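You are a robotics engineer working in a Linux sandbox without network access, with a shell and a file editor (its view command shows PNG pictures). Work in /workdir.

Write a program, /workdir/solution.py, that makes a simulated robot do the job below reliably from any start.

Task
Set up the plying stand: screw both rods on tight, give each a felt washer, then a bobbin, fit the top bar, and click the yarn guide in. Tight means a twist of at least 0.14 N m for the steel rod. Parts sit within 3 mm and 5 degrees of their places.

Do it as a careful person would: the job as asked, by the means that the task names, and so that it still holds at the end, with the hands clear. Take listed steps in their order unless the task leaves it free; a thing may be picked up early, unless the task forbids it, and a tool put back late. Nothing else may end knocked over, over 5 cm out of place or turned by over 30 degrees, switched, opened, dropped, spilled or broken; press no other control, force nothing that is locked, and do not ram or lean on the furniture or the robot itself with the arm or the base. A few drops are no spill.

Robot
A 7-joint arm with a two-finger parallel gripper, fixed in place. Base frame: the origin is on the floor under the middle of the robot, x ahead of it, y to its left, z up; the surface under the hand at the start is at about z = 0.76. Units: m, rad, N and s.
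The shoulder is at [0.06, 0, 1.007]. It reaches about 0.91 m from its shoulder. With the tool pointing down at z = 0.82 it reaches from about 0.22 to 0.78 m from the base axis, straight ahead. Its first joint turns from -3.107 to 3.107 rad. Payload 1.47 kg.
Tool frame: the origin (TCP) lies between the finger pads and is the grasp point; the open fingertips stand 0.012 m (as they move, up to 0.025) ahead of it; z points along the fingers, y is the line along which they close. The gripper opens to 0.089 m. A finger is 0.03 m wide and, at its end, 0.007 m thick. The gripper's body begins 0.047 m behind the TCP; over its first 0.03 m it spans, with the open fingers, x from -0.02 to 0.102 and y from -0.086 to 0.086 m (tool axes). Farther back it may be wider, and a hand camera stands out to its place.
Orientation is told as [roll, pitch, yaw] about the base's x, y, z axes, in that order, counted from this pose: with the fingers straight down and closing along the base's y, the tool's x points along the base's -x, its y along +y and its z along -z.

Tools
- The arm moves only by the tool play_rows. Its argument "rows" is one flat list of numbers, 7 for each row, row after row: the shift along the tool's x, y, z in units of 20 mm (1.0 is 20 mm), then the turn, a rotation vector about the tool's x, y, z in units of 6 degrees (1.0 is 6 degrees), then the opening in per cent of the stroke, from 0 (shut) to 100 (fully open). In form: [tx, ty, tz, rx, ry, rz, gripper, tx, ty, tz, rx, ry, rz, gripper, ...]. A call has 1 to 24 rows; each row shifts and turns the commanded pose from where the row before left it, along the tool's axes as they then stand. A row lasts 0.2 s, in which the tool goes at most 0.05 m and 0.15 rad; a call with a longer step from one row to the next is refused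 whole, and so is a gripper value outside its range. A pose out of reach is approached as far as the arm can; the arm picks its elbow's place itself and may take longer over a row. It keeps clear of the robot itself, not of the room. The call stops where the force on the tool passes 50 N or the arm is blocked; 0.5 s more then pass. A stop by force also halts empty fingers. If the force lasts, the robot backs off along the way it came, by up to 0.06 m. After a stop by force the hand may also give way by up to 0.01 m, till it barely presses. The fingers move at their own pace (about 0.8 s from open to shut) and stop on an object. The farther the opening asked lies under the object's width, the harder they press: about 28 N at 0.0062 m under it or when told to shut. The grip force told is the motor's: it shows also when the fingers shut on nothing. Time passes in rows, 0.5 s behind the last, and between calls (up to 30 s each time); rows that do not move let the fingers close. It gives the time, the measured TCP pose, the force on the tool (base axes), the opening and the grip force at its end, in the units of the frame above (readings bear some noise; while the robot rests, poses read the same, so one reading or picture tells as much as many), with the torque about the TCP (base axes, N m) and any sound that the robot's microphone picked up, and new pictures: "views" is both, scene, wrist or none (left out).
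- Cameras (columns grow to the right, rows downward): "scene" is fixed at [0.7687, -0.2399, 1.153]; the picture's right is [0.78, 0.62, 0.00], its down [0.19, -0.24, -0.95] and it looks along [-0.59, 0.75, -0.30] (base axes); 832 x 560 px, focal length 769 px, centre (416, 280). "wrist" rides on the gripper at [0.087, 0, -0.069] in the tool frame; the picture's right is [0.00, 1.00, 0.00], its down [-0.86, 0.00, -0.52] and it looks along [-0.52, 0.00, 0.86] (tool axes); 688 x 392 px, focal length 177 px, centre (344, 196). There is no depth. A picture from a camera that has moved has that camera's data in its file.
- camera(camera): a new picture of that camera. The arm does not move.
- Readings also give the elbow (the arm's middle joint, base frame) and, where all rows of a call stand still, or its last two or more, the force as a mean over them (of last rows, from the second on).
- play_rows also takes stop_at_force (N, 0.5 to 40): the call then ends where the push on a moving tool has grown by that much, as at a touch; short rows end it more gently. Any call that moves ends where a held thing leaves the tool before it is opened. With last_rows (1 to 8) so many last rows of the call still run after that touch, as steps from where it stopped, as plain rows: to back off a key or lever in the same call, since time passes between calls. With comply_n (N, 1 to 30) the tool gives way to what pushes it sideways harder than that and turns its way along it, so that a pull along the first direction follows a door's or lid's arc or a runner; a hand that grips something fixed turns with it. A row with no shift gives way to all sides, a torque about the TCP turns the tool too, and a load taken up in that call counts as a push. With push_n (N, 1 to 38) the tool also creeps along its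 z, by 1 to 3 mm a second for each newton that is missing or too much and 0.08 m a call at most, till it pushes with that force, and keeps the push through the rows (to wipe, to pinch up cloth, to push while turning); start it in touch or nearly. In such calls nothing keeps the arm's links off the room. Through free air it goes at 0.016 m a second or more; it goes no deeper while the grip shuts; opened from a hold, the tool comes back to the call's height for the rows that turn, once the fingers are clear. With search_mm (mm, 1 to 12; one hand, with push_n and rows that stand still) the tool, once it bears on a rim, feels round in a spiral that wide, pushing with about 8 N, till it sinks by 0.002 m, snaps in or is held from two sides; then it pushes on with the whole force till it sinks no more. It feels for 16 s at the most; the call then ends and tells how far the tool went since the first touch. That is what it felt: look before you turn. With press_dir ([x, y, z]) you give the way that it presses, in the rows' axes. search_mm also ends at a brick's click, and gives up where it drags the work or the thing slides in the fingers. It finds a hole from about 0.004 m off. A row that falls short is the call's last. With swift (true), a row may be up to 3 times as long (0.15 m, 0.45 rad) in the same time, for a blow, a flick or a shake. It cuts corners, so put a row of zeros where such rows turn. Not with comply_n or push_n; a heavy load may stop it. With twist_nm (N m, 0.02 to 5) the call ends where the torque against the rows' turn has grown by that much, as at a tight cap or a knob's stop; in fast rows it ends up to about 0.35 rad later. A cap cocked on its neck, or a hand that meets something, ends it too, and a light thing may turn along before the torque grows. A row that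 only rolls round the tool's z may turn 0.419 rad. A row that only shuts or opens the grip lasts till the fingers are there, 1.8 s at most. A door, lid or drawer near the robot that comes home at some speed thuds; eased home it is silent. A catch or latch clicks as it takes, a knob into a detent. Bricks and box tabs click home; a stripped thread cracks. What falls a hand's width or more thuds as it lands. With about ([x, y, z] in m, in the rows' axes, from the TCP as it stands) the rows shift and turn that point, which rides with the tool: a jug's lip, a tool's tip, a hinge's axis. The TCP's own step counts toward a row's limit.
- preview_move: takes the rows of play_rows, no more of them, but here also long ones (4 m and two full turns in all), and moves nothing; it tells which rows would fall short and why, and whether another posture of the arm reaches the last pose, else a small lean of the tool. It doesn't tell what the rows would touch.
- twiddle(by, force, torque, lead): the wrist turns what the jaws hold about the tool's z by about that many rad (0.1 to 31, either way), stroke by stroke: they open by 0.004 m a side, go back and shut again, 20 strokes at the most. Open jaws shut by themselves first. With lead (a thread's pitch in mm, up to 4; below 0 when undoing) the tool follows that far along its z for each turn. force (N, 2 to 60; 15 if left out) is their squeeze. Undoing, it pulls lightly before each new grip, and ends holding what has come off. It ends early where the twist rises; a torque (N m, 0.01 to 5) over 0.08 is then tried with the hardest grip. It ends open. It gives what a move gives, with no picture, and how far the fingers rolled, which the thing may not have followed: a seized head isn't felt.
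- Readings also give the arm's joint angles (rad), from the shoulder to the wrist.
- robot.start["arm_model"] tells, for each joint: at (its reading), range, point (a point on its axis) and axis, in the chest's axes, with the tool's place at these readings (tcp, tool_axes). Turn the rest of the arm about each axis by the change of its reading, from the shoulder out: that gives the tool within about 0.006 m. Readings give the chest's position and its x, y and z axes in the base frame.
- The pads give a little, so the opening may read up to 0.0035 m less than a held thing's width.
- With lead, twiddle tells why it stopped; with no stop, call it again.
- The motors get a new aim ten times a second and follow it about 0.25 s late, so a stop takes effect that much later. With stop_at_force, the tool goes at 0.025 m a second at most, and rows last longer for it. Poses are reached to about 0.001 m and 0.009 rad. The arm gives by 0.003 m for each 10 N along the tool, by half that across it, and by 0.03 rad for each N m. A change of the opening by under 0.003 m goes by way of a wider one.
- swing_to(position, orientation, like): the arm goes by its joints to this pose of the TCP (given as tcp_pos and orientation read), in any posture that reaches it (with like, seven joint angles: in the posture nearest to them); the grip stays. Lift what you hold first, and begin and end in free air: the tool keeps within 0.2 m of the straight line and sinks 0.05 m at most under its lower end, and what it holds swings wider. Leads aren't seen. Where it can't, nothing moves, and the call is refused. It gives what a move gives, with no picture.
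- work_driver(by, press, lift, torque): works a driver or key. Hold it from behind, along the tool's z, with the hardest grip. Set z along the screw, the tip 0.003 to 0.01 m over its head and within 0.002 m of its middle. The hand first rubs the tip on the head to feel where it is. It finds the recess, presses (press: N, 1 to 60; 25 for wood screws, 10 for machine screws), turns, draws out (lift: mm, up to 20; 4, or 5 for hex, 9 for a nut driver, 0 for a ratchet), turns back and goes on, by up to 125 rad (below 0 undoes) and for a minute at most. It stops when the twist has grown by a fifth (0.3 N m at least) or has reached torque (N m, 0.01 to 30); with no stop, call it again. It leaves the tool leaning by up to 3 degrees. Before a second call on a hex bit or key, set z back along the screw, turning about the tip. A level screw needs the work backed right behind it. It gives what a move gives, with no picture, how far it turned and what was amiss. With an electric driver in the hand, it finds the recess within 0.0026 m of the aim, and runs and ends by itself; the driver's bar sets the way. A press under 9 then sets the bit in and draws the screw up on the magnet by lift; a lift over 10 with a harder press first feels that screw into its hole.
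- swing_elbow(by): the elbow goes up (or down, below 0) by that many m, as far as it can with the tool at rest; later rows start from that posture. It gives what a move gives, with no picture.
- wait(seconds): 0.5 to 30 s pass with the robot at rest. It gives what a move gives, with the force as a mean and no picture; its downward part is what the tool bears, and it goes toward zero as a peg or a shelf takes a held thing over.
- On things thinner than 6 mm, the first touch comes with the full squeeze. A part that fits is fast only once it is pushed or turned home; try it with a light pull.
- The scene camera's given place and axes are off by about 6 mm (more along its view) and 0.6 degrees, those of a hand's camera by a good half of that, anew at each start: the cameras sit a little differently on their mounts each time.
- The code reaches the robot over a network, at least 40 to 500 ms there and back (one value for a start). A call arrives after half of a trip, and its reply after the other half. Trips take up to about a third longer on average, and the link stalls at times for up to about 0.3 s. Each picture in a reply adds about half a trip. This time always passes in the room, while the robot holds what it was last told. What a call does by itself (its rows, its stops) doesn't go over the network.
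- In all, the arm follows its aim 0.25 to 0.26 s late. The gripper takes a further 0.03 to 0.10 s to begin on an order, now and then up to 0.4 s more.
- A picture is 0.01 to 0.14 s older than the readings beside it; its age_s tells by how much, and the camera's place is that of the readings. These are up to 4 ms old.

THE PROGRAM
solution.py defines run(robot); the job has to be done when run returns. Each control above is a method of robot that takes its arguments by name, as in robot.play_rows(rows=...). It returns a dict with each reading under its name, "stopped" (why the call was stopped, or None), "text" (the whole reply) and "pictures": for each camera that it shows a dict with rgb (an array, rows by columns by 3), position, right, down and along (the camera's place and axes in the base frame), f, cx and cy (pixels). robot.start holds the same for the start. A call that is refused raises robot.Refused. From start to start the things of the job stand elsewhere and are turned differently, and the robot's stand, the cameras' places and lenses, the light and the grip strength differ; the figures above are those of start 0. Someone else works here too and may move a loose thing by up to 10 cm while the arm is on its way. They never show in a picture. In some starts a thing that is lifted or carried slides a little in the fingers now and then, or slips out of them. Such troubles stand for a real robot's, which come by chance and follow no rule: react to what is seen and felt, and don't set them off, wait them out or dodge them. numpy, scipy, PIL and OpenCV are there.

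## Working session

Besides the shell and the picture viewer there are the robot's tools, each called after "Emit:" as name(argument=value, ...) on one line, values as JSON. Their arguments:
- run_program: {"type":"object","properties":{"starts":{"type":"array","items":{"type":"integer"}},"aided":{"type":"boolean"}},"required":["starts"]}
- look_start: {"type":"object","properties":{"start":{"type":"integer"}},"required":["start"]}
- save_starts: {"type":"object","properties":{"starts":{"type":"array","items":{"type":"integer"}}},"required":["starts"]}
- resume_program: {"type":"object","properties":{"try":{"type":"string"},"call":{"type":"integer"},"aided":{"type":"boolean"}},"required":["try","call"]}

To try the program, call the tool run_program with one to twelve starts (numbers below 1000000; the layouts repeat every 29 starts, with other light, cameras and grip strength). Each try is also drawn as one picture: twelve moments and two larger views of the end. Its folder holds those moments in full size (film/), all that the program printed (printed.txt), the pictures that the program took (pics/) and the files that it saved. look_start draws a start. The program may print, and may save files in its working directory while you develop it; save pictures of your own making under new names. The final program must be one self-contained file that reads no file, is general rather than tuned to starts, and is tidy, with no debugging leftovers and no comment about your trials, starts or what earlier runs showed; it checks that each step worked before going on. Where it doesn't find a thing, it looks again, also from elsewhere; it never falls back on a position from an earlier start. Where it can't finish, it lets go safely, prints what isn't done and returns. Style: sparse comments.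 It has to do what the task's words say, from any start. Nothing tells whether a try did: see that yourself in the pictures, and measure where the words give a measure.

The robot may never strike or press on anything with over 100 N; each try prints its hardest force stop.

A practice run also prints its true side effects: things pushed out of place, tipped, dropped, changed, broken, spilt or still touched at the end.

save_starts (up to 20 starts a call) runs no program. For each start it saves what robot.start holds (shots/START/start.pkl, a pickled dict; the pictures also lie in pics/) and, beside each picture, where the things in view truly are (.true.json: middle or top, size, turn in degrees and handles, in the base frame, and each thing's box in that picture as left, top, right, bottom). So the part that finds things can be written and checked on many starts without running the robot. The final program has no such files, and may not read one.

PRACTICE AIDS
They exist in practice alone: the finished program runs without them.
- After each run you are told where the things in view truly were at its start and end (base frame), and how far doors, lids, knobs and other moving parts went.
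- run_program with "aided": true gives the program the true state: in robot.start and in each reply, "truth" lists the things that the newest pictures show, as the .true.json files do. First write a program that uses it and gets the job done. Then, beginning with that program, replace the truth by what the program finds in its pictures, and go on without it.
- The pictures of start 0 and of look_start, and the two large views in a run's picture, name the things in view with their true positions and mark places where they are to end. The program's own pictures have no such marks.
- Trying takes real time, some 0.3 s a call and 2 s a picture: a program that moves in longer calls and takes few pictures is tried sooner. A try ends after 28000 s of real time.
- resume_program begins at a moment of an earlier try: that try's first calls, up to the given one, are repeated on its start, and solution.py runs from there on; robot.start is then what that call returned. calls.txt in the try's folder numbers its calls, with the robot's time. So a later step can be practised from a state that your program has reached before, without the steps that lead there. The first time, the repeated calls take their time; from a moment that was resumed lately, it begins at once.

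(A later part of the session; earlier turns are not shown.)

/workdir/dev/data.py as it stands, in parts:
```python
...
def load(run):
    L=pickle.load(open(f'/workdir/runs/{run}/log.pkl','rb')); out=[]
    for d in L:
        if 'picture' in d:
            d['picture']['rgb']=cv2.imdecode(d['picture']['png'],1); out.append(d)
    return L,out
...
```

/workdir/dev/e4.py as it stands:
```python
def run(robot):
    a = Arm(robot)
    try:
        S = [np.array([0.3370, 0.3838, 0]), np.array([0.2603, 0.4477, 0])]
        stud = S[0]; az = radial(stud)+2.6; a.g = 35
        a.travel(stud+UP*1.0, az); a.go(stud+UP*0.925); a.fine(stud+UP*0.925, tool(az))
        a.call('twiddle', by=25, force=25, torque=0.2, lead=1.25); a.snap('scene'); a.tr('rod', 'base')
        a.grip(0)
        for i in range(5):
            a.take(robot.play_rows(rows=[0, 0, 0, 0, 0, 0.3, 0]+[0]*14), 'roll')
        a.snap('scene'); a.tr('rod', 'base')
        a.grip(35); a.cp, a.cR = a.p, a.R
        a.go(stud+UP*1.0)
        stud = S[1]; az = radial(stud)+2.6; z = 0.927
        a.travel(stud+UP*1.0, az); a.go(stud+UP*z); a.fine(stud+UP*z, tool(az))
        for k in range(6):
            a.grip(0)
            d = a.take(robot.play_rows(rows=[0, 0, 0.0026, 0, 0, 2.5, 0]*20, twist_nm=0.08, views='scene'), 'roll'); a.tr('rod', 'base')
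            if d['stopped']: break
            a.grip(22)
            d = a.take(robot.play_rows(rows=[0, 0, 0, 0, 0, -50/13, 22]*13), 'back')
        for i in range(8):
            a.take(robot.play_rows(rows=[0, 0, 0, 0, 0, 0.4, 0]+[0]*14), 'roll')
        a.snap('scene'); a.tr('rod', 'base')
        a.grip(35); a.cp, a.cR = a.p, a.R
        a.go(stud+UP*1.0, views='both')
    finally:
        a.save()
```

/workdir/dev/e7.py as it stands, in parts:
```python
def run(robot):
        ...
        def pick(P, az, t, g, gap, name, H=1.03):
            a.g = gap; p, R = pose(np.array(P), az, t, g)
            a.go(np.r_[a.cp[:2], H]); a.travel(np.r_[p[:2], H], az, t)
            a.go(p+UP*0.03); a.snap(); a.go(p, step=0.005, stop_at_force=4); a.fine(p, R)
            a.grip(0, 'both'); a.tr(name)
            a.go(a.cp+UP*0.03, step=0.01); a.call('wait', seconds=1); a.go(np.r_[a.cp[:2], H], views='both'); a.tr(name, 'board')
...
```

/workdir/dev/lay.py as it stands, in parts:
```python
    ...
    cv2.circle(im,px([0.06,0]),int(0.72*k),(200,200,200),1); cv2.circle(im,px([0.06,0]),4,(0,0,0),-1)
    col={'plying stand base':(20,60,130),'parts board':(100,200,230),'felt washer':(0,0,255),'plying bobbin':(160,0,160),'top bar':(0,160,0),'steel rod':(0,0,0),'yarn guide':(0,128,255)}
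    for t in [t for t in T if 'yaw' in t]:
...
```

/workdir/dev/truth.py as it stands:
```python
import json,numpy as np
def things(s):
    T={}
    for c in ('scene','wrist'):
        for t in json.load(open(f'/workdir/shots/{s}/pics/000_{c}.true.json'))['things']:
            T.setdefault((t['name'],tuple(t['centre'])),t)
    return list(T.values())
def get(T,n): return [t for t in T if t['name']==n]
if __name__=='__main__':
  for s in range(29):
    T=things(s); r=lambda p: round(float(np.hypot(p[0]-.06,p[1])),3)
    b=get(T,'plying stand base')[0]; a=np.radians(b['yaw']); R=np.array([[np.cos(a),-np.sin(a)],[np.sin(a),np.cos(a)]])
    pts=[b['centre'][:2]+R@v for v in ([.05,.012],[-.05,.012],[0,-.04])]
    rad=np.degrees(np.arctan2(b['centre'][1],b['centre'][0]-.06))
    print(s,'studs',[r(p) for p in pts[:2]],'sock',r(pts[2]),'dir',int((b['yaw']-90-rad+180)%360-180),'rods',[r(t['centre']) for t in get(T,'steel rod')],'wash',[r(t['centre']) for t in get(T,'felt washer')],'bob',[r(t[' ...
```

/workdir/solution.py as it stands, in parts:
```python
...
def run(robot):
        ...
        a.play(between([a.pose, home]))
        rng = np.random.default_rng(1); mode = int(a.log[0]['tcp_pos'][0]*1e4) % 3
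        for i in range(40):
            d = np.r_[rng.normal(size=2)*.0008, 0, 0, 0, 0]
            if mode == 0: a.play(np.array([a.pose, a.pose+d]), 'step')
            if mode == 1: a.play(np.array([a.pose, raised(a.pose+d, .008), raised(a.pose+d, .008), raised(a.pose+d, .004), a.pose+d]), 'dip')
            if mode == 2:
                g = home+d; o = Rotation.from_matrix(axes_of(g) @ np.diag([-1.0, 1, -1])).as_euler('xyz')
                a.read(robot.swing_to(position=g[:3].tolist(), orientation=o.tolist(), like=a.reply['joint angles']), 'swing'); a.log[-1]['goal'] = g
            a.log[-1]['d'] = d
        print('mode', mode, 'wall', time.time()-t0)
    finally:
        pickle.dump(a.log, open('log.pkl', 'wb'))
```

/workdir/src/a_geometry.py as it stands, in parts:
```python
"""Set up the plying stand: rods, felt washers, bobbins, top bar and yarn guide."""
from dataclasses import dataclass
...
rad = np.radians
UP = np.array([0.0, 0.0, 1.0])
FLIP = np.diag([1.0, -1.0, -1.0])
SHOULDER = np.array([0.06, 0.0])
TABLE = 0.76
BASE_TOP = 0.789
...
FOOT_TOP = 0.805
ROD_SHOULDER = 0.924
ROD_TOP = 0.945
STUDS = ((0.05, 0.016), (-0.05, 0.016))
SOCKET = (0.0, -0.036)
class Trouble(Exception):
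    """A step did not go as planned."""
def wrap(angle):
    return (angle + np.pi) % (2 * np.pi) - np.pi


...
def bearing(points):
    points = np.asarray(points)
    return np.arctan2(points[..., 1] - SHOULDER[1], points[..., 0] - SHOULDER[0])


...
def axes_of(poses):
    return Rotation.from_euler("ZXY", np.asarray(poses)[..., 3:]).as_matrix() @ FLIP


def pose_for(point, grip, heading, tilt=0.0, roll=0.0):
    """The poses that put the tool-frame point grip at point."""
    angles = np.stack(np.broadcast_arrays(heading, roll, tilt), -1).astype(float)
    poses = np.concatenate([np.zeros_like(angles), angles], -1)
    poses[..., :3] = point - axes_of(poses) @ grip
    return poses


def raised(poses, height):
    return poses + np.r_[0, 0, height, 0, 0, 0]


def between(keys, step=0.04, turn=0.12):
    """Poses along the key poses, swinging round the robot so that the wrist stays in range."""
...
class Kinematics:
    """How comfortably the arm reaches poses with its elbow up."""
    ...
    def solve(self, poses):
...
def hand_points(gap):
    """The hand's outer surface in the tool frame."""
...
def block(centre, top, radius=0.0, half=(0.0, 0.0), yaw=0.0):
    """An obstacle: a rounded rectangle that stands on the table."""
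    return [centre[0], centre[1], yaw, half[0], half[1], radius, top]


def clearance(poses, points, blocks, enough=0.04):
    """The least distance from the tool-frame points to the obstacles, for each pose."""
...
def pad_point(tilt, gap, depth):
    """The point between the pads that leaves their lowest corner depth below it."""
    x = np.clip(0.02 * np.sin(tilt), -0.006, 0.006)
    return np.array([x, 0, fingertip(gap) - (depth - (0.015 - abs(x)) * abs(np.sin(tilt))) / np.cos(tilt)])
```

View /workdir/v/a.png

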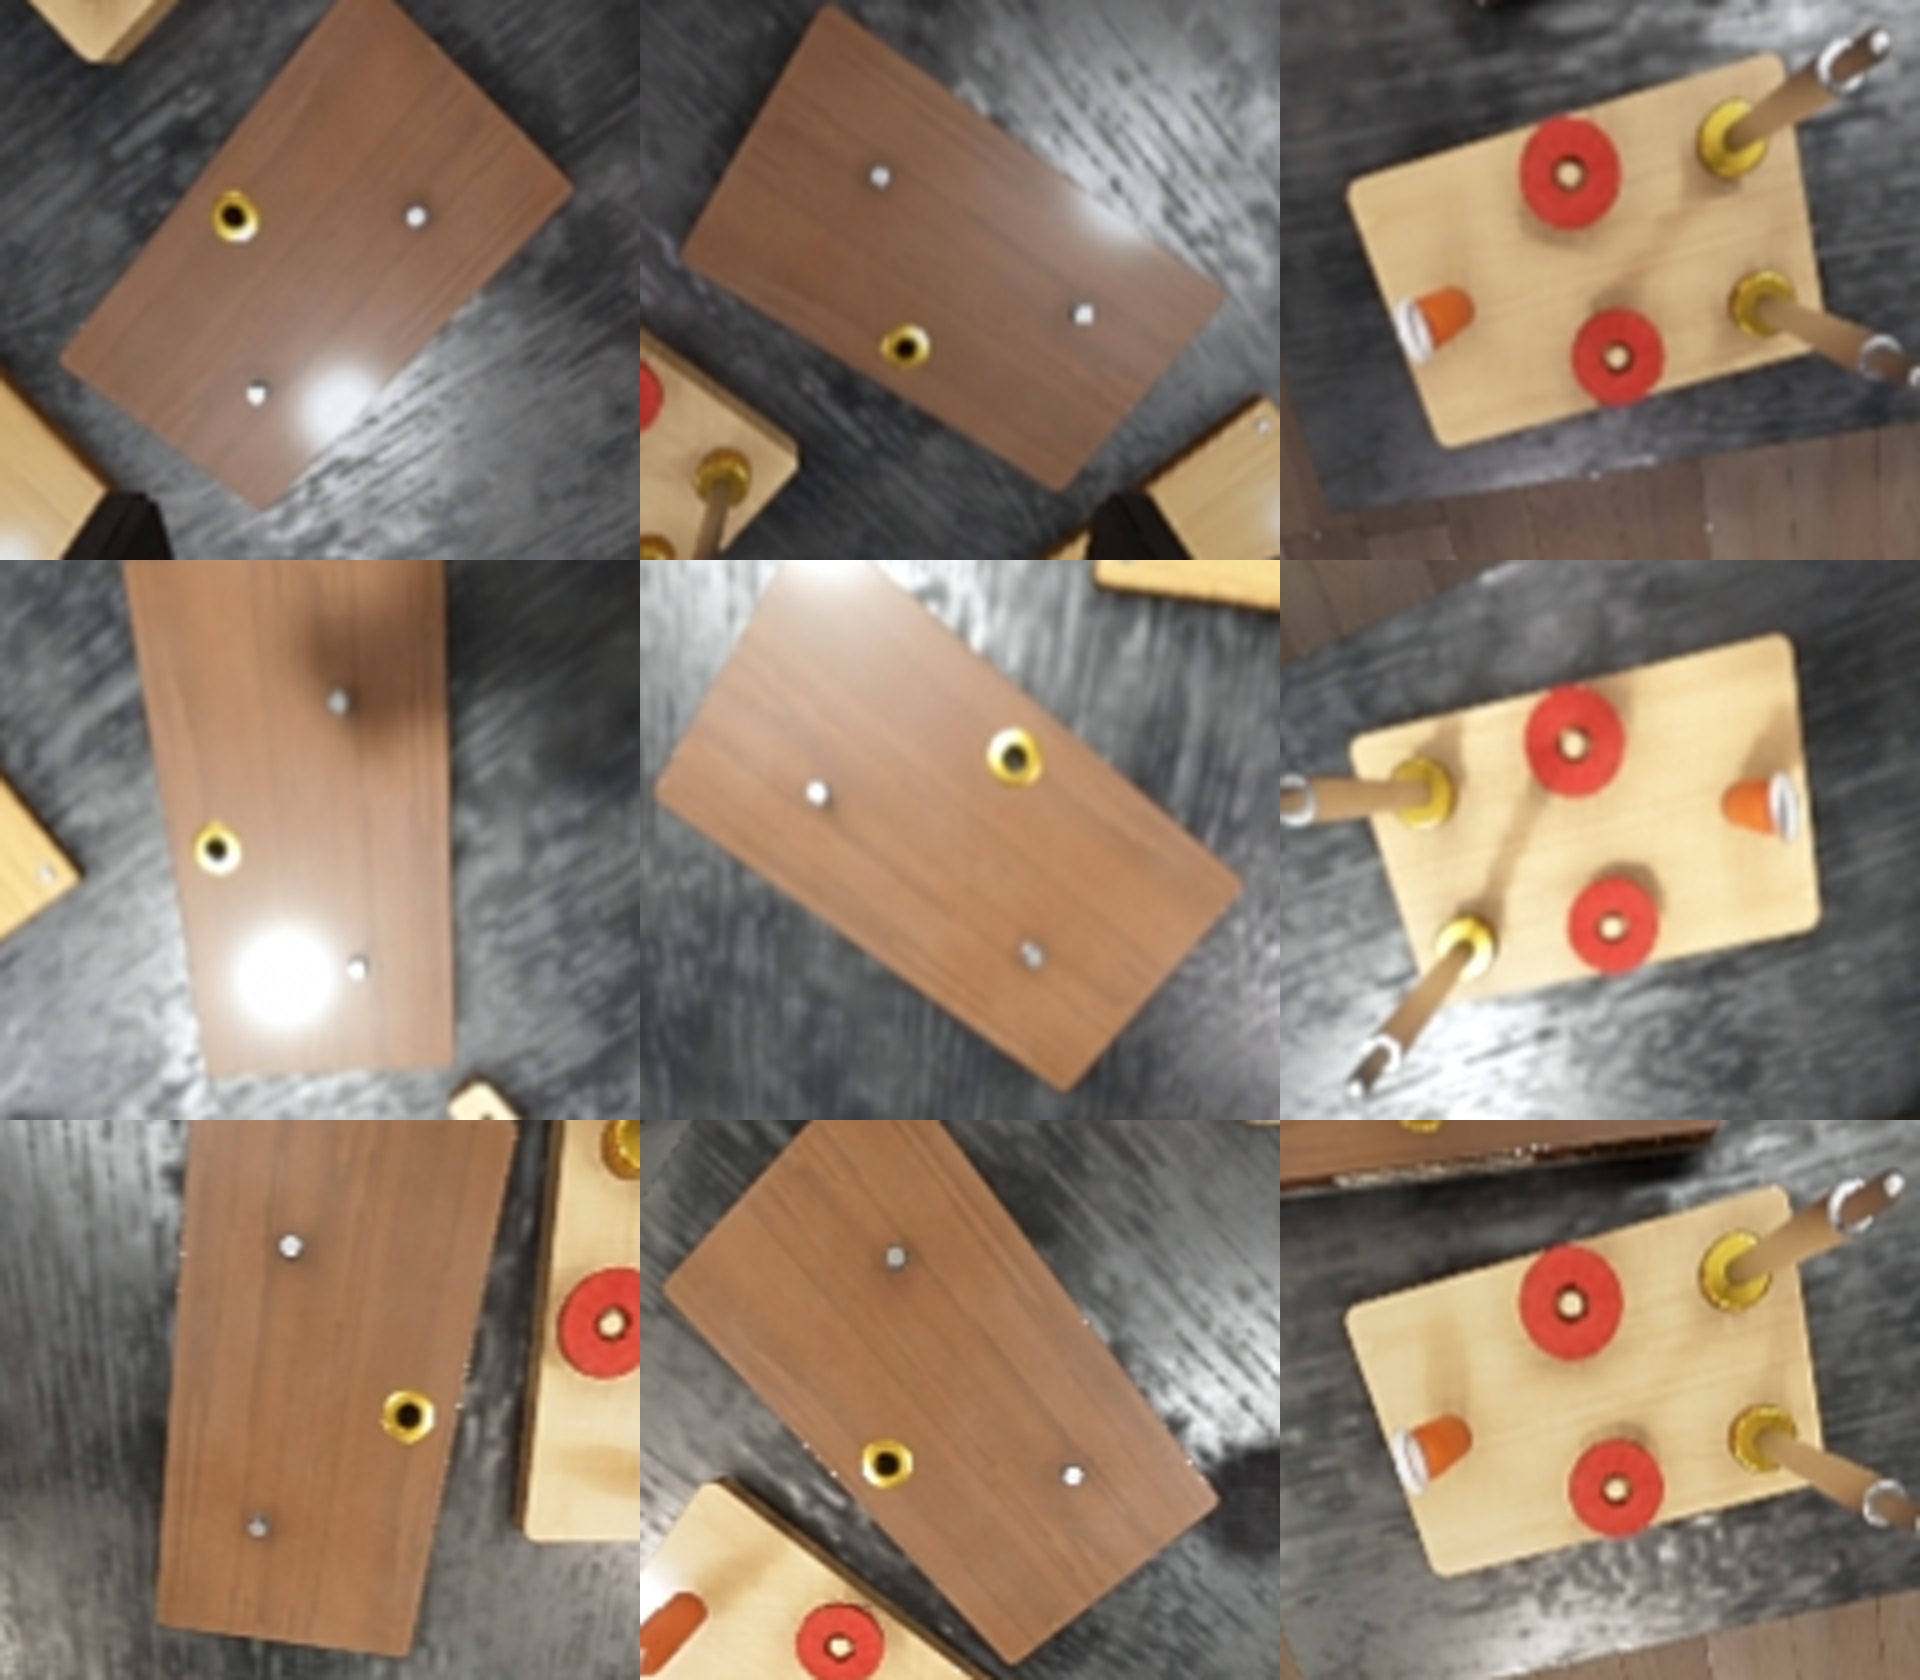

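```bash
cd /workdir; cat > src/b_parts.py <<'EOF'


@dataclass
class Solid:
    """An upright cylinder or box in a part's frame, and the colour cue that marks it out."""
    low: float
    high: float
    radius: float = 0.0
    half: tuple = (0.0, 0.0)
    at: tuple = (0.0, 0.0)
    cue: str = ""


SOLIDS = {
    "base": [Solid(0, 0.029, half=(0.1, 0.055), cue="warm"),
             Solid(0.029, 0.029, 0.0095, at=SOCKET, cue="yellow"),
             Solid(0.029, 0.029, 0.0047, at=SOCKET, cue="dark"),
             *[Solid(0.029, 0.038, 0.004, at=stud) for stud in STUDS]],
    "board": [Solid(0, 0.018, half=(0.055, 0.085), cue="warm")],
    "rod": [Solid(0, 0.016, 0.0125, cue="yellow"), Solid(0.016, 0.135, 0.005), Solid(0.135, 0.156, 0.003)],
    "washer": [Solid(0, 0.006, 0.019, cue="red")],
    "bobbin": [Solid(0, 0.008, 0.029), Solid(0.008, 0.092, 0.024, cue="purple"),
               Solid(0.092, 0.1, 0.029, cue="light"), Solid(0.1, 0.1, 0.006, cue="dark")],
    "bar": [Solid(0, 0.014, half=(0.068, 0.011), cue="warm"),
            *[Solid(0.014, 0.014, 0.0036, at=(x, 0), cue="dark") for x in (-0.05, 0.05)]],
    "guide": [Solid(0, 0.014, 0.004), Solid(0.014, 0.071, 0.009, cue="red"), Solid(0.071, 0.092, 0.0105)],
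}
HAND = "hand"


@dataclass(eq=False)
class Part:
    """A thing that is loose (no holder), sits on another thing, or is in the hand."""
    kind: str
    holder: object = None
    seat: tuple = (0.0, 0.0, TABLE)
    pivot: float = 0.0

    def sit(self, holder, seat):
        self.holder, self.seat = holder, seat


def part_points(part, hold):
    """A held part's outline in the tool frame."""
    ring = np.linspace(0, 2 * np.pi, 12, endpoint=False)
    ring = np.column_stack([np.cos(ring), np.sin(ring)])
    points = [(*(solid.at + solid.radius * way + np.clip(2 * way, -1, 1) * solid.half), solid.low - part.pivot)
              for solid in SOLIDS[part.kind] for way in ring]
    return np.array(points) @ (FLIP @ Rotation.from_euler("y", -hold[2]).as_matrix()).T + (hold[0], 0, hold[1])
EOF
cat > src/c_arm.py <<'EOF'


class Arm:
    """The robot's moves, in terms of poses, and its latest readings."""

    STROKE = 0.089

    def __init__(self, robot):
        self.robot = robot
        self.kinematics = Kinematics(robot.start)
        self.opening = self.STROKE
        self.sounds = ""
        self.read(robot.start)

    def read(self, reply):
        self.reply = reply
        self.axes = Rotation.from_euler("xyz", reply["orientation"]).as_matrix() @ np.diag([-1.0, 1, -1])
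        self.pose = np.r_[reply["tcp_pos"], Rotation.from_matrix(self.axes @ FLIP).as_euler("ZXY")]
        self.gap = reply["finger_gap"]
        self.sounds += str(reply.get("heard", ""))

    def at(self, point):
        return self.pose[:3] + self.axes @ point

    def play(self, path, **options):
        """Follows the path from its first pose on; False if the call was stopped."""
        axes = axes_of(path)
        back = axes[:-1].transpose(0, 2, 1)
        shift = np.einsum("nij,nj->ni", back, np.diff(path[:, :3], axis=0)) / 0.02
        turn = Rotation.from_matrix(back @ axes[1:]).as_rotvec() / rad(6)
        rows = np.column_stack([shift, turn, np.full(len(shift), 100 * self.opening / self.STROKE)])
        for first in range(0, len(rows), 24):
            self.read(self.robot.play_rows(rows=rows[first:first + 24].ravel().tolist(), **options))
            if self.reply["stopped"] or "out of reach" in self.reply["text"]:
                return False
        return True

    def shift(self, by, step=0.02, **options):
        count = max(1, int(np.ceil(np.linalg.norm(by) / step)))
        return self.play(np.linspace(self.pose, self.pose + np.r_[by, 0, 0, 0], count + 1), **options)

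    def settle(self, pose):
        """Makes up the last small error exactly, in the present posture."""
        axes = axes_of(pose)
        if (np.linalg.norm(pose[:3] - self.pose[:3]) > 0.02
                or Rotation.from_matrix(axes.T @ self.axes).magnitude() > 0.15):
            raise Trouble("the hand did not get to its place")
        orientation = Rotation.from_matrix(axes @ np.diag([-1.0, 1, -1])).as_euler("xyz")
        self.read(self.robot.swing_to(position=pose[:3].tolist(), orientation=orientation.tolist(),
                                      like=self.reply["joint angles"]))

    def grip(self, opening):
        self.opening = opening
        self.play(np.array([self.pose, self.pose]))

    def rest(self):
        self.read(self.robot.wait(seconds=0.5))

    def twist(self, point):
        """The torque on the hand about the vertical through point."""
        return self.reply["ft_torque"][2] + np.cross(self.pose[:3] - point, self.reply["ft_force"])[2]
EOF
cat > src/e_job.py <<'EOF'


@dataclass
class Grasp:
    """How a part is taken: height of the grip on it, its width there, and the hand's room."""
    height: float
    width: float
    opening: float
    depth: float
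    lift: float


GRASPS = {
    "rod": Grasp(0.127, 0.010, 0.030, 0.024, 0.10),
    "washer": Grasp(0.003, 0.038, 0.052, 0.0075, 0.10),
    "bobbin": Grasp(0.096, 0.058, 0.076, 0.019, 0.12),
    "bar": Grasp(0.009, 0.022, 0.036, 0.0065, 0.10),
    "guide": Grasp(0.061, 0.018, 0.034, 0.012, 0.10),
}
HEADINGS = rad(np.arange(-175, 180, 5))
PITCH = 0.00125
TIGHT = 0.14


class Job:
    def __init__(self, robot):
        self.arm = Arm(robot)
        self.scene = Scene(robot, self.arm)

    def merit(self, poses, opening, lift, without=()):
        """Above zero where the hand has room and reach, 1 where it has plenty of both."""
        room = self.arm.kinematics.room
        reach = np.minimum(room(poses) - 0.05, room(raised(poses, lift)))
        space = clearance(poses, hand_points(opening), self.scene.blocks(without)) - 0.002
        return np.minimum(np.tanh(reach / 0.3), np.tanh(space / 0.01))

    def travel(self, goal):
        """Goes to the goal over the top of everything, drawing in where reach demands it."""
        arm, held = self.arm, self.scene.held
        points = hand_points(max(arm.gap, arm.opening))
        if held:
            points = np.vstack([points, part_points(held, self.scene.hold)])
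        blocks = self.scene.blocks()
        ends = np.array([arm.pose, goal])
        level = ROD_TOP + 0.025 - (points @ axes_of(ends).transpose(0, 2, 1))[..., 2].min()
        tops = []
        for end in ends:
            ladder = np.linspace(end, raised(end, max(0, level - end[2])), 16)
            tops.append(ladder[max(0, np.cumprod(arm.kinematics.room(ladder) > 0.03).sum() - 1)])
        options = []
        for limit, aside in ((0.9, 0), (0.62, 0), (0.54, 0), (0.46, 0), (0.54, 0.15), (0.54, -0.15)):
            vias = np.array(tops)
            side = bearing(vias) + aside
            radius = np.minimum(limit, np.linalg.norm(vias[:, :2] - SHOULDER, axis=1))
            vias[:, :2] = SHOULDER + radius[:, None] * np.column_stack([np.cos(side), np.sin(side)])
            vias[:, 2] = np.maximum(vias[:, 2], level)
            vias[:, 3] += aside
            if limit < 0.9:
                vias[:, 4:] *= (0, bool(held))
            crossing = between([tops[0], *vias, tops[1]], step=0.015)
            if arm.kinematics.room(crossing)[1:].min(initial=1) > 0:
                options.append((clearance(crossing, points, blocks, 0.015).min(), -len(options), vias))
                if options[-1][0] > 0.012:
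                    break
        if not options or max(options)[0] < 0.004:
            raise Trouble("no free way for the hand")
        if not arm.play(between([arm.pose, tops[0], *max(options)[2], tops[1], goal])):
            raise Trouble("the arm was stopped on its way")
        arm.settle(goal)

    def descend(self, point, goal, force=4):
        """Lowers a tool-frame point onto the goal, easing off sideways rubs; gives the height left."""
        arm = self.arm
        for _ in range(12):
            before = arm.at(point)
            arrived = arm.shift(np.r_[np.clip(goal[:2] - before[:2], -0.001, 0.001), goal[2] - before[2]],
                                step=0.005, stop_at_force=force)
            if arrived or before[2] - arm.at(point)[2] < 0.001:
                break
        return arm.at(point)[2] - goal[2]

    def pick_options(self, part, tilt, grasp):
        """The poses in which the part could be taken at this tilt, and their merits."""
        axes, origin = self.scene.frame(part)
        headings, rolls = bearing(origin) + HEADINGS, 0.0
        if part.kind == "bar":
            headings = np.arctan2(axes[1, 0], axes[0, 0]) + np.array([[0], [np.pi]])
            rolls = rad([0, -6, 6, -12, 12])
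        poses = pose_for(origin + grasp.height * UP, pad_point(tilt, grasp.width, grasp.depth),
                         headings, tilt, rolls).reshape(-1, 6)
        return poses, self.merit(poses, grasp.opening, grasp.lift, (part, part.holder)) - 2 * np.abs(poses[:, 4])

    def choose_tilt(self, part, tilts, placing):
        """The tilt that serves best both for taking the part and for placing it."""
        best, choice = 0, None
        for rank, tilt in enumerate(rad(tilts)):
            if best > 0.95 ** rank:
                break
            merit = 0.95 ** rank * min(self.pick_options(part, tilt, GRASPS[part.kind])[1].max(), placing(tilt))
            if merit > best:
                best, choice = merit, tilt
        if choice is None:
            raise Trouble(f"no way to take the {part.kind} to its place")
        return choice

    def pick(self, part, tilts, placing):
        arm, scene, grasp = self.arm, self.scene, GRASPS[part.kind]
        tilt = self.choose_tilt(part, tilts, placing)
        poses, merits = self.pick_options(part, tilt, grasp)
        pose = poses[merits.argmax()]
        grip = pad_point(tilt, grasp.width, grasp.depth)
        spot = lambda: scene.frame(part)[1] + grasp.height * UP
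        planned = spot()
        arm.grip(grasp.opening)
        self.travel(raised(pose, SOLIDS[part.kind][-1].high - grasp.height + grasp.depth + 0.025))
        scene.look(part)
        if np.linalg.norm(spot() - planned) > 0.008:
            raise Trouble(f"the {part.kind} has been moved")
        if part.kind == "bar":
            axes = scene.frame(part)[0]
            pose[3] += wrap(2 * (np.arctan2(axes[1, 0], axes[0, 0]) - pose[3])) / 2
        arm.settle(pose_for(np.r_[spot()[:2], arm.at(grip)[2]], grip, pose[3], tilt, pose[4]))
        if self.descend(grip, spot(), 3) > 0.003:
            raise Trouble(f"the hand met something over the {part.kind}")
        scene.look(part)
        error = spot() - arm.at(grip)
        if np.linalg.norm(error) > 0.005:
            raise Trouble(f"the {part.kind} is not between the fingers")
        if np.linalg.norm(error) > 0.001:
            arm.shift(error)
        arm.grip(0)
        if not self.grips(grasp.width):
            arm.grip(grasp.opening)
            raise Trouble(f"the fingers missed the {part.kind}")
        scene.take(part, grasp.height)
        arm.shift(0.03 * UP, step=0.008)
        self.check_hold()

    def grips(self, width):
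        return -0.004 < self.arm.gap - width < 0.003

    def check_hold(self):
        part = self.scene.held
        if not self.grips(GRASPS[part.kind].width):
            raise Trouble(f"the {part.kind} slipped out of the fingers")

    def place_poses(self, kind, seat, height, tilt, headings=None, rolls=0.0):
        """Poses that would hold a part of this kind with its underside at height over a seat."""
        grasp = GRASPS[kind]
        point = self.scene.on_base(seat, height + grasp.height)
        grip = self.scene.grip if self.scene.held else pad_point(tilt, grasp.width, grasp.depth)
        return pose_for(point, grip, bearing(point) + HEADINGS if headings is None else headings, tilt, rolls)

    def present(self, seat, entry, heading, roll=0.0, offset=(0, 0)):
        """Holds the part just over the entry to its seat, aligned by sight."""
        arm, scene = self.arm, self.scene
        kind, yaw = scene.held.kind, scene.yaw(scene.base)

        def over(gap):
            turn = wrap(scene.yaw(scene.base) - yaw) * (kind == "bar")
            return self.place_poses(kind, np.add(seat, offset), entry + gap, scene.hold[2], heading + turn, roll)

        goal = over(0.018)
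        if np.linalg.norm(goal[:2] - arm.pose[:2]) > 0.01 or abs(wrap(goal[3] - arm.pose[3])) > 0.1:
            self.travel(goal)
        else:
            arm.shift((goal[2] - arm.pose[2]) * UP, step=0.01)
        self.check_hold()
        scene.look(scene.base)
        if np.linalg.norm(over(0.018)[:3] - goal[:3]) > 0.012:
            raise Trouble(f"the {kind} is not over its place")
        arm.settle(over(0.006))

    def insert(self, seat, entry, end, heading, roll=0.0):
        """Threads the held part from entry down to end, trying around where it catches."""
        arm, scene = self.arm, self.scene
        part = scene.held
        for offset in ((0, 0), (0, 0), (0.0012, 0), (-0.0012, 0), (0, 0.0012), (0, -0.0012)):
            self.present(seat, entry, heading, roll, offset)
            left = self.descend(scene.grip, scene.on_base(np.add(seat, offset), end + part.pivot))
            scene.touched(scene.base)
            self.check_hold()
            if left < min(0.012, (entry - end) / 2):
                return left
        raise Trouble(f"the {part.kind} does not go on")

    def release(self, seat):
        part = self.scene.held
        self.arm.grip(GRASPS[part.kind].opening)
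        self.scene.put(part, seat)

    def arc(self, poses, opening, lift, without=()):
        """The longest run of these headings that the hand can sweep, from its start."""
        free = self.merit(poses, opening, lift, without) > 0.25
        runs, count = ndimage.label(free & (np.abs(HEADINGS) < (2.9 if abs(poses[0, 5]) > 0.1 else 2.5)))
        return max((poses[runs == run][::-1] for run in range(1, count + 1)), key=len, default=poses[:0])

    def rod_arc(self, stud, tilt, rod):
        poses = self.place_poses("rod", stud, BASE_TOP + 0.005, tilt)
        return self.arc(poses, GRASPS["rod"].opening, 0.03, (rod,))

    def foot_arc(self, stud, rod):
        point, tilt = self.scene.on_base(stud, FOOT_TOP - 0.003), rad(39)
        poses = pose_for(point, pad_point(tilt, 0.025, 0.0105), bearing(point) + HEADINGS, tilt)
        return self.arc(poses, 0.04, 0.1, (rod, self.scene.base))

    def sweep(self, grip, angle, sink=0.0, **options):
        """Turns the hand clockwise about the vertical through grip; gives the angle it went."""
        arm = self.arm
        start = arm.pose
        count = int(np.ceil(abs(angle) / (0.26 if np.abs(start[4:]).max() < 0.02 else 0.13)))
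        share = np.linspace(0, 1, count + 1)
        path = pose_for(arm.at(grip) - np.outer(share, sink * UP), grip, start[3] - angle * share, start[5], start[4])
        if np.abs(start[4:]).max() < 0.02:
            path[:, 4:] = 0
        wrist = arm.reply["joint angles"][6]
        arm.play(path, **options)
        turned = start[3] - arm.pose[3]
        return turned + 2 * np.pi * np.round((arm.reply["joint angles"][6] - wrist - turned) / (2 * np.pi))

    def start_thread(self, rod, stud):
        """Sets the held rod on its stud and turns it till a light pull no longer lifts it."""
        arm, scene = self.arm, self.scene
        for attempt in range(4):
            arc = self.rod_arc(stud, scene.hold[2], rod)
            if len(arc) < 10:
                raise Trouble("no room to turn the rod")
            self.present(stud, BASE_TOP + 0.009, arc[0, 3])
            left = self.descend(scene.grip, scene.on_base(stud, BASE_TOP + rod.pivot), 3)
            scene.touched(scene.base)
            down = (arm.axes.T @ -UP).tolist()
            if attempt > 1:
                arm.play(np.array([arm.pose] * 3), push_n=8, search_mm=4, press_dir=down)
            turned = self.sweep(scene.grip, arc[0, 3] - arc[-1, 3], push_n=3, press_dir=down)
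            self.check_hold()
            if not arm.shift(0.005 * UP, step=0.001, stop_at_force=7):
                return turned
        raise Trouble("the rod's thread does not take")

    def run_down(self, rod, stud, turned):
        """Spins the rod down by its shaft, stroke by stroke, till it bottoms."""
        arm, grasp = self.arm, GRASPS["rod"]
        arc = max((self.rod_arc(stud, tilt, rod) for tilt in rad([0, -20, -30])), key=len)
        grip, angle = pad_point(arc[0, 5], grasp.width, grasp.depth), arc[0, 3] - arc[-1, 3]
        self.travel(raised(arc[0], 0.07))
        self.scene.look(self.scene.base)
        point = self.scene.on_base(stud, BASE_TOP + 0.005 + grasp.height)
        start = pose_for(point, grip, arc[0, 3], arc[0, 5])
        arm.settle(raised(start, 0.07))
        if self.descend(grip, point) > 0.003:
            raise Trouble("the hand met something over the rod")
        self.scene.touched(self.scene.base)
        while turned < 9 * 2 * np.pi:
            arm.settle(start)
            arm.grip(0)
            if not self.grips(grasp.width):
                raise Trouble("the rod is not between the fingers")
            went = self.sweep(grip, angle, PITCH * angle / (2 * np.pi), twist_nm=0.06)
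            turned += went
            bottomed = arm.reply["stopped"] and turned > 5 * 2 * np.pi
            arm.grip(grasp.opening)
            if bottomed:
                return
            self.sweep(grip, -went)

    def tighten(self, rod, stud):
        """Twists the rod tight by its foot, where the fingers have leverage."""
        arm, scene = self.arm, self.scene
        arc = self.foot_arc(stud, rod)
        if len(arc) < 3:
            raise Trouble("no room to reach the rod's foot")
        arc = arc[max(0, (len(arc) - 10) // 2):][:10]
        tilt = arc[0, 5]
        grip = pad_point(tilt, 0.025, 0.0105)
        arm.grip(0.04)
        self.travel(raised(arc[0], 0.1))
        scene.look(scene.base)
        point = scene.on_base(stud, FOOT_TOP - 0.003)
        start = pose_for(point, grip, arc[0, 3], tilt)
        arm.settle(raised(start, 0.1))
        if self.descend(grip, point + 0.003 * UP) > 0.003:
            raise Trouble("the hand met something near the rod's foot")
        scene.touched(scene.base)
        firm = 0
        for _ in range(10):
            arm.settle(start)
            arm.grip(0)
            if not self.grips(0.025):
                raise Trouble("the rod's foot is not between the fingers")
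            for _ in arc[1:]:
                self.sweep(grip, rad(5))
                twists = [arm.twist(point)]
                while np.mean(twists) > 0.9 * TIGHT and len(twists) < 5:
                    arm.rest()
                    twists.append(arm.twist(point))
                firm += np.mean(twists) > 1.1 * TIGHT
                if np.mean(twists) > 1.4 * TIGHT or firm == 3:
                    arm.grip(0.04)
                    return
            arm.grip(0.04)
            self.sweep(grip, wrap(arm.pose[3] - start[3]))
        raise Trouble("the rod does not get tight")

    def fit_rod(self, rod, stud):
        if rod.holder is not self.scene.base:
            if rod.holder is not HAND:
                self.pick(rod, (0, -12, -20, -28, -36), lambda tilt: min(1, len(self.rod_arc(stud, tilt, rod)) / 24))
            turned = self.start_thread(rod, stud)
            self.release((*stud, BASE_TOP - TABLE))
            self.run_down(rod, stud, turned)
        self.tighten(rod, stud)

    def fit_round(self, part, stud, seated, end):
        """Threads a washer or a bobbin onto a rod; end is its height where the fingers let go."""
        grasp, scene = GRASPS[part.kind], self.scene
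        rod = [p for p in scene.parts if p.kind == "rod" and p.seat[:2] == stud]

        def options(tilt):
            poses = self.place_poses(part.kind, stud, end, tilt)
            return poses, self.merit(poses, grasp.opening, ROD_TOP + 0.02 - end, rod)

        if part.holder is not HAND:
            self.pick(part, (0, -12, -20, -28), lambda tilt: options(tilt)[1].max())
        poses, merits = options(scene.hold[2])
        self.insert(stud, ROD_TOP, end, poses[merits.argmax(), 3])
        self.release((*stud, seated - TABLE))

    def fit_washer(self, washer, stud):
        self.fit_round(washer, stud, FOOT_TOP, ROD_TOP - 0.06)

    def fit_bobbin(self, bobbin, stud):
        self.fit_round(bobbin, stud, FOOT_TOP + 0.006, FOOT_TOP + 0.004)

    def fit_bar(self, bar):
        scene, middle = self.scene, (0.0, STUDS[0][1])

        def options(tilt):
            headings = scene.yaw(scene.base) + np.array([[0], [np.pi]])
            poses = self.place_poses("bar", middle, ROD_SHOULDER, tilt, headings, rad([0, -3, 3, -6, 6, -9, 9]))
            poses = poses.reshape(-1, 6)
            return poses, self.merit(poses, GRASPS["bar"].opening, 0.04) * 0.1 ** (np.abs(poses[:, 4]) / 0.15)

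        if bar.holder is not HAND:
            self.pick(bar, (0, -10, 10, -20, 20, -30, -36), lambda tilt: options(tilt)[1].max())
        poses, merits = options(scene.hold[2])
        heading, roll = poses[merits.argmax(), 3:5]
        self.insert(middle, ROD_TOP, ROD_SHOULDER - 0.002 if abs(roll) < 0.06 else ROD_TOP - 0.007, heading, roll)
        self.release((*middle, ROD_SHOULDER - TABLE))

    def fit_guide(self, guide):
        scene, seated = self.scene, BASE_TOP - 0.014

        def options(tilt):
            poses = self.place_poses("guide", SOCKET, seated, tilt)
            return poses, self.merit(poses, GRASPS["guide"].opening, 0.1, (guide,))

        if guide.holder is not HAND:
            self.pick(guide, (20, -20, 30, -30, -10, 10), lambda tilt: options(tilt)[1].max())
        poses, merits = options(scene.hold[2])
        self.arm.sounds = ""
        self.insert(SOCKET, BASE_TOP, seated - 0.002, poses[merits.argmax(), 3])
        if "snap" not in self.arm.sounds:
            self.arm.shift(-0.005 * UP, step=0.001, stop_at_force=12)
        if "snap" not in self.arm.sounds:
            raise Trouble("the guide does not click")
        self.release((*SOCKET, seated - TABLE))

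    def steps(self):
        scene = self.scene
        rods, washers, bobbins = (scene.of_kind(kind) for kind in ("rod", "washer", "bobbin"))
        studs = sorted(STUDS, key=lambda stud: len(self.foot_arc(stud, None)))
        rods.sort(key=lambda rod: np.linalg.norm(scene.frame(rod)[1][:2] - SHOULDER))
        return [*[("a rod", self.fit_rod, pair) for pair in zip(rods, studs)],
                *[("a felt washer", self.fit_washer, pair) for pair in zip(washers, studs)],
                *[("a bobbin", self.fit_bobbin, pair) for pair in zip(bobbins, studs)],
                ("the top bar", self.fit_bar, scene.of_kind("bar")),
                ("the yarn guide", self.fit_guide, scene.of_kind("guide"))]

    def withdraw(self):
        pose = self.arm.pose
        side = bearing(pose)
        self.travel(np.r_[SHOULDER + 0.45 * np.array([np.cos(side), np.sin(side)]), 1.1, side, 0, -0.3])


def run(robot):
    job = Job(robot)
    job.scene.survey(job)
    for name, step, arguments in job.steps():
        for attempt in range(3):
            try:
                step(*arguments)
                break
            except Trouble as trouble:
                print(f"Trouble with {name}: {trouble}.")
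                if "slipped" in str(trouble):
                    job.scene.look(None)
                    return
        else:
            break
    job.withdraw()
    job.scene.look(None)
EOF
cat > dev/truthscene.py <<'EOF'


class Scene:
    NAMES = dict(base='plying stand base', rod='steel rod', washer='felt washer', bobbin='plying bobbin', bar='top bar', guide='yarn guide', board='parts board')
    def __init__(self, robot, arm):
        self.robot, self.arm, self.held, self.hold = robot, arm, None, None
        self.base, self.board = Part('base'), Part('board')
        self.parts = [self.base, self.board, Part('bar'), Part('bobbin'), Part('bobbin'), Part('guide', self.board, (0, -0.06, 0.004))]
        self.parts += [Part('rod', self.board, (x, 0.06, 0.018)) for x in (-0.03, 0.03)] + [Part('washer', self.board, (x, 0, 0.026)) for x in (-0.0345, 0.0345)]
        self.place = {}
    grip = property(lambda s: np.array([s.hold[0], 0, s.hold[1]]))
    def of_kind(self, kind): return [p for p in self.parts if p.kind == kind]
    def yaw(self, part): return self.place[part][2]
    def frame(self, part):
        if part.holder is None:
            x, y, yaw = self.place[part]
            return Rotation.from_euler('z', yaw).as_matrix(), np.array([x, y, part.seat[2]])
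        if part.holder is HAND:
            axes = self.arm.axes @ FLIP @ Rotation.from_euler('y', -self.hold[2]).as_matrix()
            return axes, self.arm.at(self.grip) - part.pivot * axes[:, 2]
        axes, origin = self.frame(part.holder)
        return axes, origin + axes @ part.seat
    def on_base(self, seat, z):
        axes, origin = self.frame(self.base)
        return np.r_[(origin + axes @ (*seat[:2], 0))[:2], z]
    def blocks(self, without=()):
        out = []
        for part in self.parts:
            if part not in without and part.holder is not HAND:
                axes, origin = self.frame(part)
                out += [block(origin + axes @ (*s.at, 0), origin[2] + s.high, s.radius, s.half, np.arctan2(axes[1, 0], axes[0, 0])) for s in SOLIDS[part.kind] if s.high > s.low]
        return out
    def touched(self, part): pass
    def take(self, part, height):
        g = self.arm.axes.T @ (self.frame(part)[1] + height * UP - self.arm.pose[:3])
        part.holder, part.pivot, self.held, self.hold = HAND, height, part, np.array([g[0], g[2], self.arm.pose[5]])
    def put(self, part, seat):
        part.sit(self.base, seat); self.held = None
    def survey(self, job):
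        arm = self.arm; T = self.robot.start['truth']
        b0 = np.mean([bearing(t['centre']) for t in T if t['name'] in ('felt washer', 'plying bobbin')])
        for db in (-22, 0, 22) if bearing(arm.pose) < b0 else (22, 0, -22):
            b = b0+rad(db)
            arm.play(between([arm.pose, [SHOULDER[0]+.47*np.cos(b), .47*np.sin(b), 1.10, b, 0, rad(-20)]]))
            T = self.snap()+T
        self.update(T)
    def snap(self):
        return self.robot.camera(camera='wrist')['truth']
    def update(self, T):
        for kind in ('base', 'bar', 'board', 'bobbin'):
            ts = list({tuple(t['centre']): t for t in T if t['name'] == self.NAMES[kind]}.values())
            for k, part in enumerate(self.of_kind(kind)):
                low = [t for t in ts if t['foot_top_z'][0] < 0.763]
                if part.holder is None and low:
                    t = min(low, key=lambda t: np.linalg.norm(t['centre'][:2]-self.place[part][:2])) if part in self.place else low[k]
                    if kind == 'bobbin' and part in self.place and np.linalg.norm(t['centre'][:2]-self.place[part][:2]) > 0.06 and len(low) < sum(p.holder is None for p in self.of_kind(kind)): continue
                    self.place[part] = np.array([*t['centre'][:2], rad(t['yaw'])])
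        if self.held:
            p = self.held; axes, origin = self.frame(p); c = origin+axes[:, 2]*SOLIDS[p.kind][-1].high/2
            ts = [t for t in T if t['name'] == self.NAMES[p.kind]]
            if ts:
                t = min(ts, key=lambda t: np.linalg.norm(t['centre']-c)); e = self.arm.axes.T @ (t['centre']-c)
                print('   held', p.kind, 'offset in tool', (e*1000).round(1), 'tilt', t['tilt'])
                if 0.0015 < np.linalg.norm(e) < 0.03: self.hold[:2] += e[[0, 2]]
    def look(self, part):
        self.update(self.snap())
EOF
cat > dev/hook.py <<'EOF'


import pickle as _pickle, traceback as _tb, sys as _sys, time as _time
class _Spy:
    def __init__(s, robot):
        s.r, s.log, s.start, s.Refused, s.job, s.n = robot, [], robot.start, robot.Refused, None, 0
        s.lines = open('trace.txt', 'w'); s.note('start', {}, robot.start)
    def note(s, name, kw, d):
        stack = [f.name for f in _tb.extract_stack()[:-2] if f.name not in ('run', '_run', '<module>', 'call', 'play', 'wrapped') and 'solution' in f.filename]
        e = {k: v for k, v in d.items() if k != 'pictures'}; e.update(call=name, n=s.n, stack=stack, kw={k: v for k, v in kw.items() if k != 'rows'})
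        if s.job: e['pose'] = s.job.arm.pose; e['gap'] = s.job.arm.gap; e['opening'] = s.job.arm.opening
        for cam, p in (d.get('pictures') or {}).items():
            p = dict(p); p['png'] = cv2.imencode('.png', p.pop('rgb'))[1]; e['picture' if cam == 'wrist' and name == 'camera' else cam] = p
            if s.job:
                sc = s.job.scene; ix = lambda h: h if h is None or h is HAND else sc.parts.index(h)
                e['parts'] = [(q.kind, ix(q.holder), q.seat, q.pivot) for q in sc.parts]; e['hold'] = None if not sc.held else np.array(sc.hold)
        s.log.append(e)
        if 'tcp_pos' in d:
            known = ('time', 'tcp_pos', 'orientation', 'ft_', 'finger_gap', 'gripper_force', 'joint', 'elbow', 'chest', 'mean f')
            extra = [l[:70] for l in d['text'].split('\n') if l and not l.startswith(known)]
            print(s.n, '>'.join(stack[-3:]), 't%.0f' % d['time'], d['tcp_pos'], d['orientation'], 'F', d['ft_force'], d['ft_torque'][2], 'gap', d['finger_gap'], 'q', d['joint angles'][2], d['joint angles'][3], d['joint angles'][6], *extra, file=s.lines, flush=True)
        else: print(s.n, '>'.join(stack[-3:]), name, file=s.lines, flush=True)
        s.n += 1
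    def __getattr__(s, name):
        def call(**kw):
            try: d = getattr(s.r, name)(**kw)
            except s.r.Refused as e:
                print(s.n, 'REFUSED', name, e, file=s.lines, flush=True); s.n += 1; raise
            s.note(name, kw, d); return d
        return call
_run, _init, _print = run, Job.__init__, print
def run(robot):
    spy = _Spy(robot)
    def init(self, r): _init(self, r); spy.job = self
    def say(*a, **k):
        if 'file' in k: return _print(*a, **k)
        _print('   ##', *a, file=spy.lines, flush=True)
        if not str(a[0]).startswith('  '): _print(*a)
    Job.__init__ = init; globals()['print'] = say
    try: _run(spy)
    except Exception: say(_tb.format_exc()[-900:])
    finally: _pickle.dump(spy.log, open('log.pkl', 'wb'))
EOF
cat src/a_geometry.py src/b_parts.py src/c_arm.py dev/truthscene.py src/e_job.py dev/hook.py > solution.py
cat > dev/fake.py <<'EOF'
"""Kinematic stand-in for the robot: checks the logic offline (no physics)."""
import sys,pickle,numpy as np,os,time,importlib.util
sys.path[:0]=['/workdir/dev']
from truth import things
from scipy.spatial.transform import Rotation as Rot
def module():
    src=''.join(open('/workdir/'+f).read() for f in ('src/a_geometry.py','src/b_parts.py','src/c_arm.py','dev/truthscene.py','src/e_job.py'))
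    open('/tmp/fake_sol.py','w').write(src); sp=importlib.util.spec_from_file_location('fake_sol','/tmp/fake_sol.py'); m=importlib.util.module_from_spec(sp); sys.modules['fake_sol']=m; sp.loader.exec_module(m); return m
m=module()
class Fake:
    class Refused(Exception): pass
    def __init__(s,n):
        s.start=pickle.load(open(f'/workdir/shots/{n}/start.pkl','rb')); s.T=[t for t in things(n) if 'yaw' in t]
        if not any(t['name']=='parts board' for t in s.T):
            w=[t for t in s.T if t['name']=='felt washer']; s.T.append(dict(w[0],name='parts board',centre=list(np.mean([t['centre'] for t in w],0)),foot_top_z=[.76,.79]))
        s.start['truth']=s.T; s.p=np.array(s.start['tcp_pos']); s.R=np.diag([-1.,1,-1]); s.gap=.089; s.K=m.Kinematics(s.start); s.turn=0; s.minroom=9; s.time=0
    def reply(s,stopped=None,**k):
        pose=np.r_[s.p,Rot.from_matrix(s.R@m.FLIP).as_euler('ZXY')]; q,ok=s.K.solve(pose[None])
        return dict(tcp_pos=s.p.copy(),orientation=Rot.from_matrix(s.R@np.diag([-1.,1,-1])).as_euler('xyz'),finger_gap=s.gap,stopped=stopped,text='',ft_torque=[0,0,.25],ft_force=[0,0,0],**{'joint angles':list(q[0])},**k)
    def play_rows(s,rows,**k):
        import traceback; st=[f.name for f in traceback.extract_stack()]; P=[]
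        for r in np.reshape(rows,(-1,7)):
            assert np.linalg.norm(r[:3])<=2.5 and (np.linalg.norm(r[3:6])*np.radians(6)<=.15 or np.hypot(r[3],r[4])<1e-6),(r,st)
            s.p=s.p+s.R@r[:3]*.02; s.R=s.R@Rot.from_rotvec(r[3:6]*np.radians(6)).as_matrix(); P.append(np.r_[s.p,Rot.from_matrix(s.R@m.FLIP).as_euler('ZXY')]); s.time+=.2
        s.time+=.8; room=s.K.room(np.array(P)).min()
        if room<0: print('   short',room,st[-6:-1])
        if r[6]>0: s.gap=r[6]*.00089
        elif s.gap>0 and 'grip' in st: s.gap=.025 if 'tighten' in st else .01 if 'fit_rod' in st else .038 if 'fit_washer' in st else .058 if 'fit_bobbin' in st else .022 if 'fit_bar' in st else .018
        stop=k.get('stop_at_force')==7 or 'twist_nm' in k
        if k.get('stop_at_force')==7: s.p[2]-=.005
        if 'stop_at_force' in k and 'start_thread' in st and 'descend' in st: s.p[2]+=.008
        return s.reply('x' if stop else None,heard='snap')
    def swing_to(s,position,orientation,like):
        s.p=np.array(position); s.R=Rot.from_euler('xyz',orientation).as_matrix()@np.diag([-1.,1,-1]); s.time+=1; return s.reply()
    def wait(s,seconds): s.time+=1; return s.reply()
    def camera(s,camera): s.time+=.5; return dict(truth=s.T)
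if __name__=='__main__':
  for n in map(int,sys.argv[1:]):
    t0=time.time(); f=Fake(n); out=[]
    ct=m.Job.choose_tilt
    def choose(self,part,*a):
        t=ct(self,part,*a); out.append('%s%d'%(part.kind[:3],round(np.degrees(t if np.isscalar(t) else t[0])))); return t
    m.Job.choose_tilt=choose; m.print=lambda *a: None if a[0].startswith('  ') else out.append(a[0])
    m.run(f); m.Job.choose_tilt=ct
    print(n,' '.join(out),'sim %.0f cpu %.0f'%(f.time,time.time()-t0),flush=True)
EOF
(python3 dev/fake.py 0 1 2 3 4 5 6 7 8 9 10 11 12 13 14 > /tmp/f1.txt 2>&1 & OMP_NUM_THREADS=1 python3 dev/fake.py 15 16 17 18 19 20 21 22 23 24 25 26 27 28 > /tmp/f2.txt 2>&1; wait); cut -c1-260 /tmp/f1.txt /tmp/f2.txt
```

```text
Traceback (most recent call last):
  File "/workdir/dev/fake.py", line 44, in <module>
    m.run(f); m.Job.choose_tilt=ct
    ~~~~~^^^
  File "/tmp/fake_sol.py", line 743, in run
    step(*arguments)
    ~~~~^^^^^^^^^^^^
  File "/tmp/fake_sol.py", line 696, in fit_bar
    self.pick(bar, (0, -10, 10, -20, 20, -30, -36), lambda tilt: options(tilt)[1].max())
    ~~~~~~~~~^^^^^^^^^^^^^^^^^^^^^^^^^^^^^^^^^^^^^^^^^^^^^^^^^^^^^^^^^^^^^^^^^^^^^^^^^^^
  File "/tmp/fake_sol.py", line 460, in pick
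    tilt = self.choose_tilt(part, tilts, placing)
  File "/workdir/dev/fake.py", line 42, in choose
    t=ct(self,part,*a); out.append('%s%d'%(part.kind[:3],round(np.degrees(t if np.isscalar(t) else t[0])))); return t
  File "/tmp/fake_sol.py", line 451, in choose_tilt
    merit = 0.95 ** rank * min(self.pick_options(part, tilt, GRASPS[part.kind])[1].max(), placing(tilt))
                               ~~~~~~~~~~~~~~~~~^^^^^^^^^^^^^^^^^^^^^^^^^^^^^^^
  File "/tmp/fake_sol.py", line 441, in pick_options
    poses = pose_for(origin + grasp.height * UP, pad_point(tilt, grasp.width, grasp.depth),
            ~~~~~~~~^^^^^^^^^^^^^^^^^^^^^^^^^^^^^^^^^^^^^^^^^^^^^^^^^^^^^^^^^^^^^^^^^^^^^^^
  File "/tmp/fake_sol.py", line 52, in pose_for
    poses[..., :3] = point - axes_of(poses) @ grip
                             ~~~~~~~^^^^^^^
  File "/tmp/fake_sol.py", line 45, in axes_of
    return Rotation.from_euler("ZXY", np.asarray(poses)[..., 3:]).as_matrix() @ FLIP
           ~~~~~~~~~~~~~~~~~~~^^^^^^^^^^^^^^^^^^^^^^^^^^^^^^^^^^^
  File "scipy/spatial/transform/_rotation.pyx", line 1428, in scipy.spatial.transform._rotation.Rotation.from_euler
  File "scipy/spatial/transform/_rotation.pyx", line 541, in scipy.spatial.transform._rotation._format_angles
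ValueError: Expected `angles` to be at most 2-dimensional with width equal to number of axes specified, got (2, 5, 3) for shape
Traceback (most recent call last):
  File "/workdir/dev/fake.py", line 44, in <module>
    m.run(f); m.Job.choose_tilt=ct
    ~~~~~^^^
  File "/tmp/fake_sol.py", line 743, in run
    step(*arguments)
    ~~~~^^^^^^^^^^^^
  File "/tmp/fake_sol.py", line 696, in fit_bar
    self.pick(bar, (0, -10, 10, -20, 20, -30, -36), lambda tilt: options(tilt)[1].max())
    ~~~~~~~~~^^^^^^^^^^^^^^^^^^^^^^^^^^^^^^^^^^^^^^^^^^^^^^^^^^^^^^^^^^^^^^^^^^^^^^^^^^^
  File "/tmp/fake_sol.py", line 460, in pick
    tilt = self.choose_tilt(part, tilts, placing)
  File "/workdir/dev/fake.py", line 42, in choose
    t=ct(self,part,*a); out.append('%s%d'%(part.kind[:3],round(np.degrees(t if np.isscalar(t) else t[0])))); return t
  File "/tmp/fake_sol.py", line 451, in choose_tilt
    merit = 0.95 ** rank * min(self.pick_options(part, tilt, GRASPS[part.kind])[1].max(), placing(tilt))
                               ~~~~~~~~~~~~~~~~~^^^^^^^^^^^^^^^^^^^^^^^^^^^^^^^
  File "/tmp/fake_sol.py", line 441, in pick_options
    poses = pose_for(origin + grasp.height * UP, pad_point(tilt, grasp.width, grasp.depth),
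            ~~~~~~~~^^^^^^^^^^^^^^^^^^^^^^^^^^^^^^^^^^^^^^^^^^^^^^^^^^^^^^^^^^^^^^^^^^^^^^^
  File "/tmp/fake_sol.py", line 52, in pose_for
    poses[..., :3] = point - axes_of(poses) @ grip
                             ~~~~~~~^^^^^^^
  File "/tmp/fake_sol.py", line 45, in axes_of
    return Rotation.from_euler("ZXY", np.asarray(poses)[..., 3:]).as_matrix() @ FLIP
           ~~~~~~~~~~~~~~~~~~~^^^^^^^^^^^^^^^^^^^^^^^^^^^^^^^^^^^
  File "scipy/spatial/transform/_rotation.pyx", line 1428, in scipy.spatial.transform._rotation.Rotation.from_euler
  File "scipy/spatial/transform/_rotation.pyx", line 541, in scipy.spatial.transform._rotation._format_angles
ValueError: Expected `angles` to be at most 2-dimensional with width equal to number of axes specified, got (2, 5, 3) for shape
```

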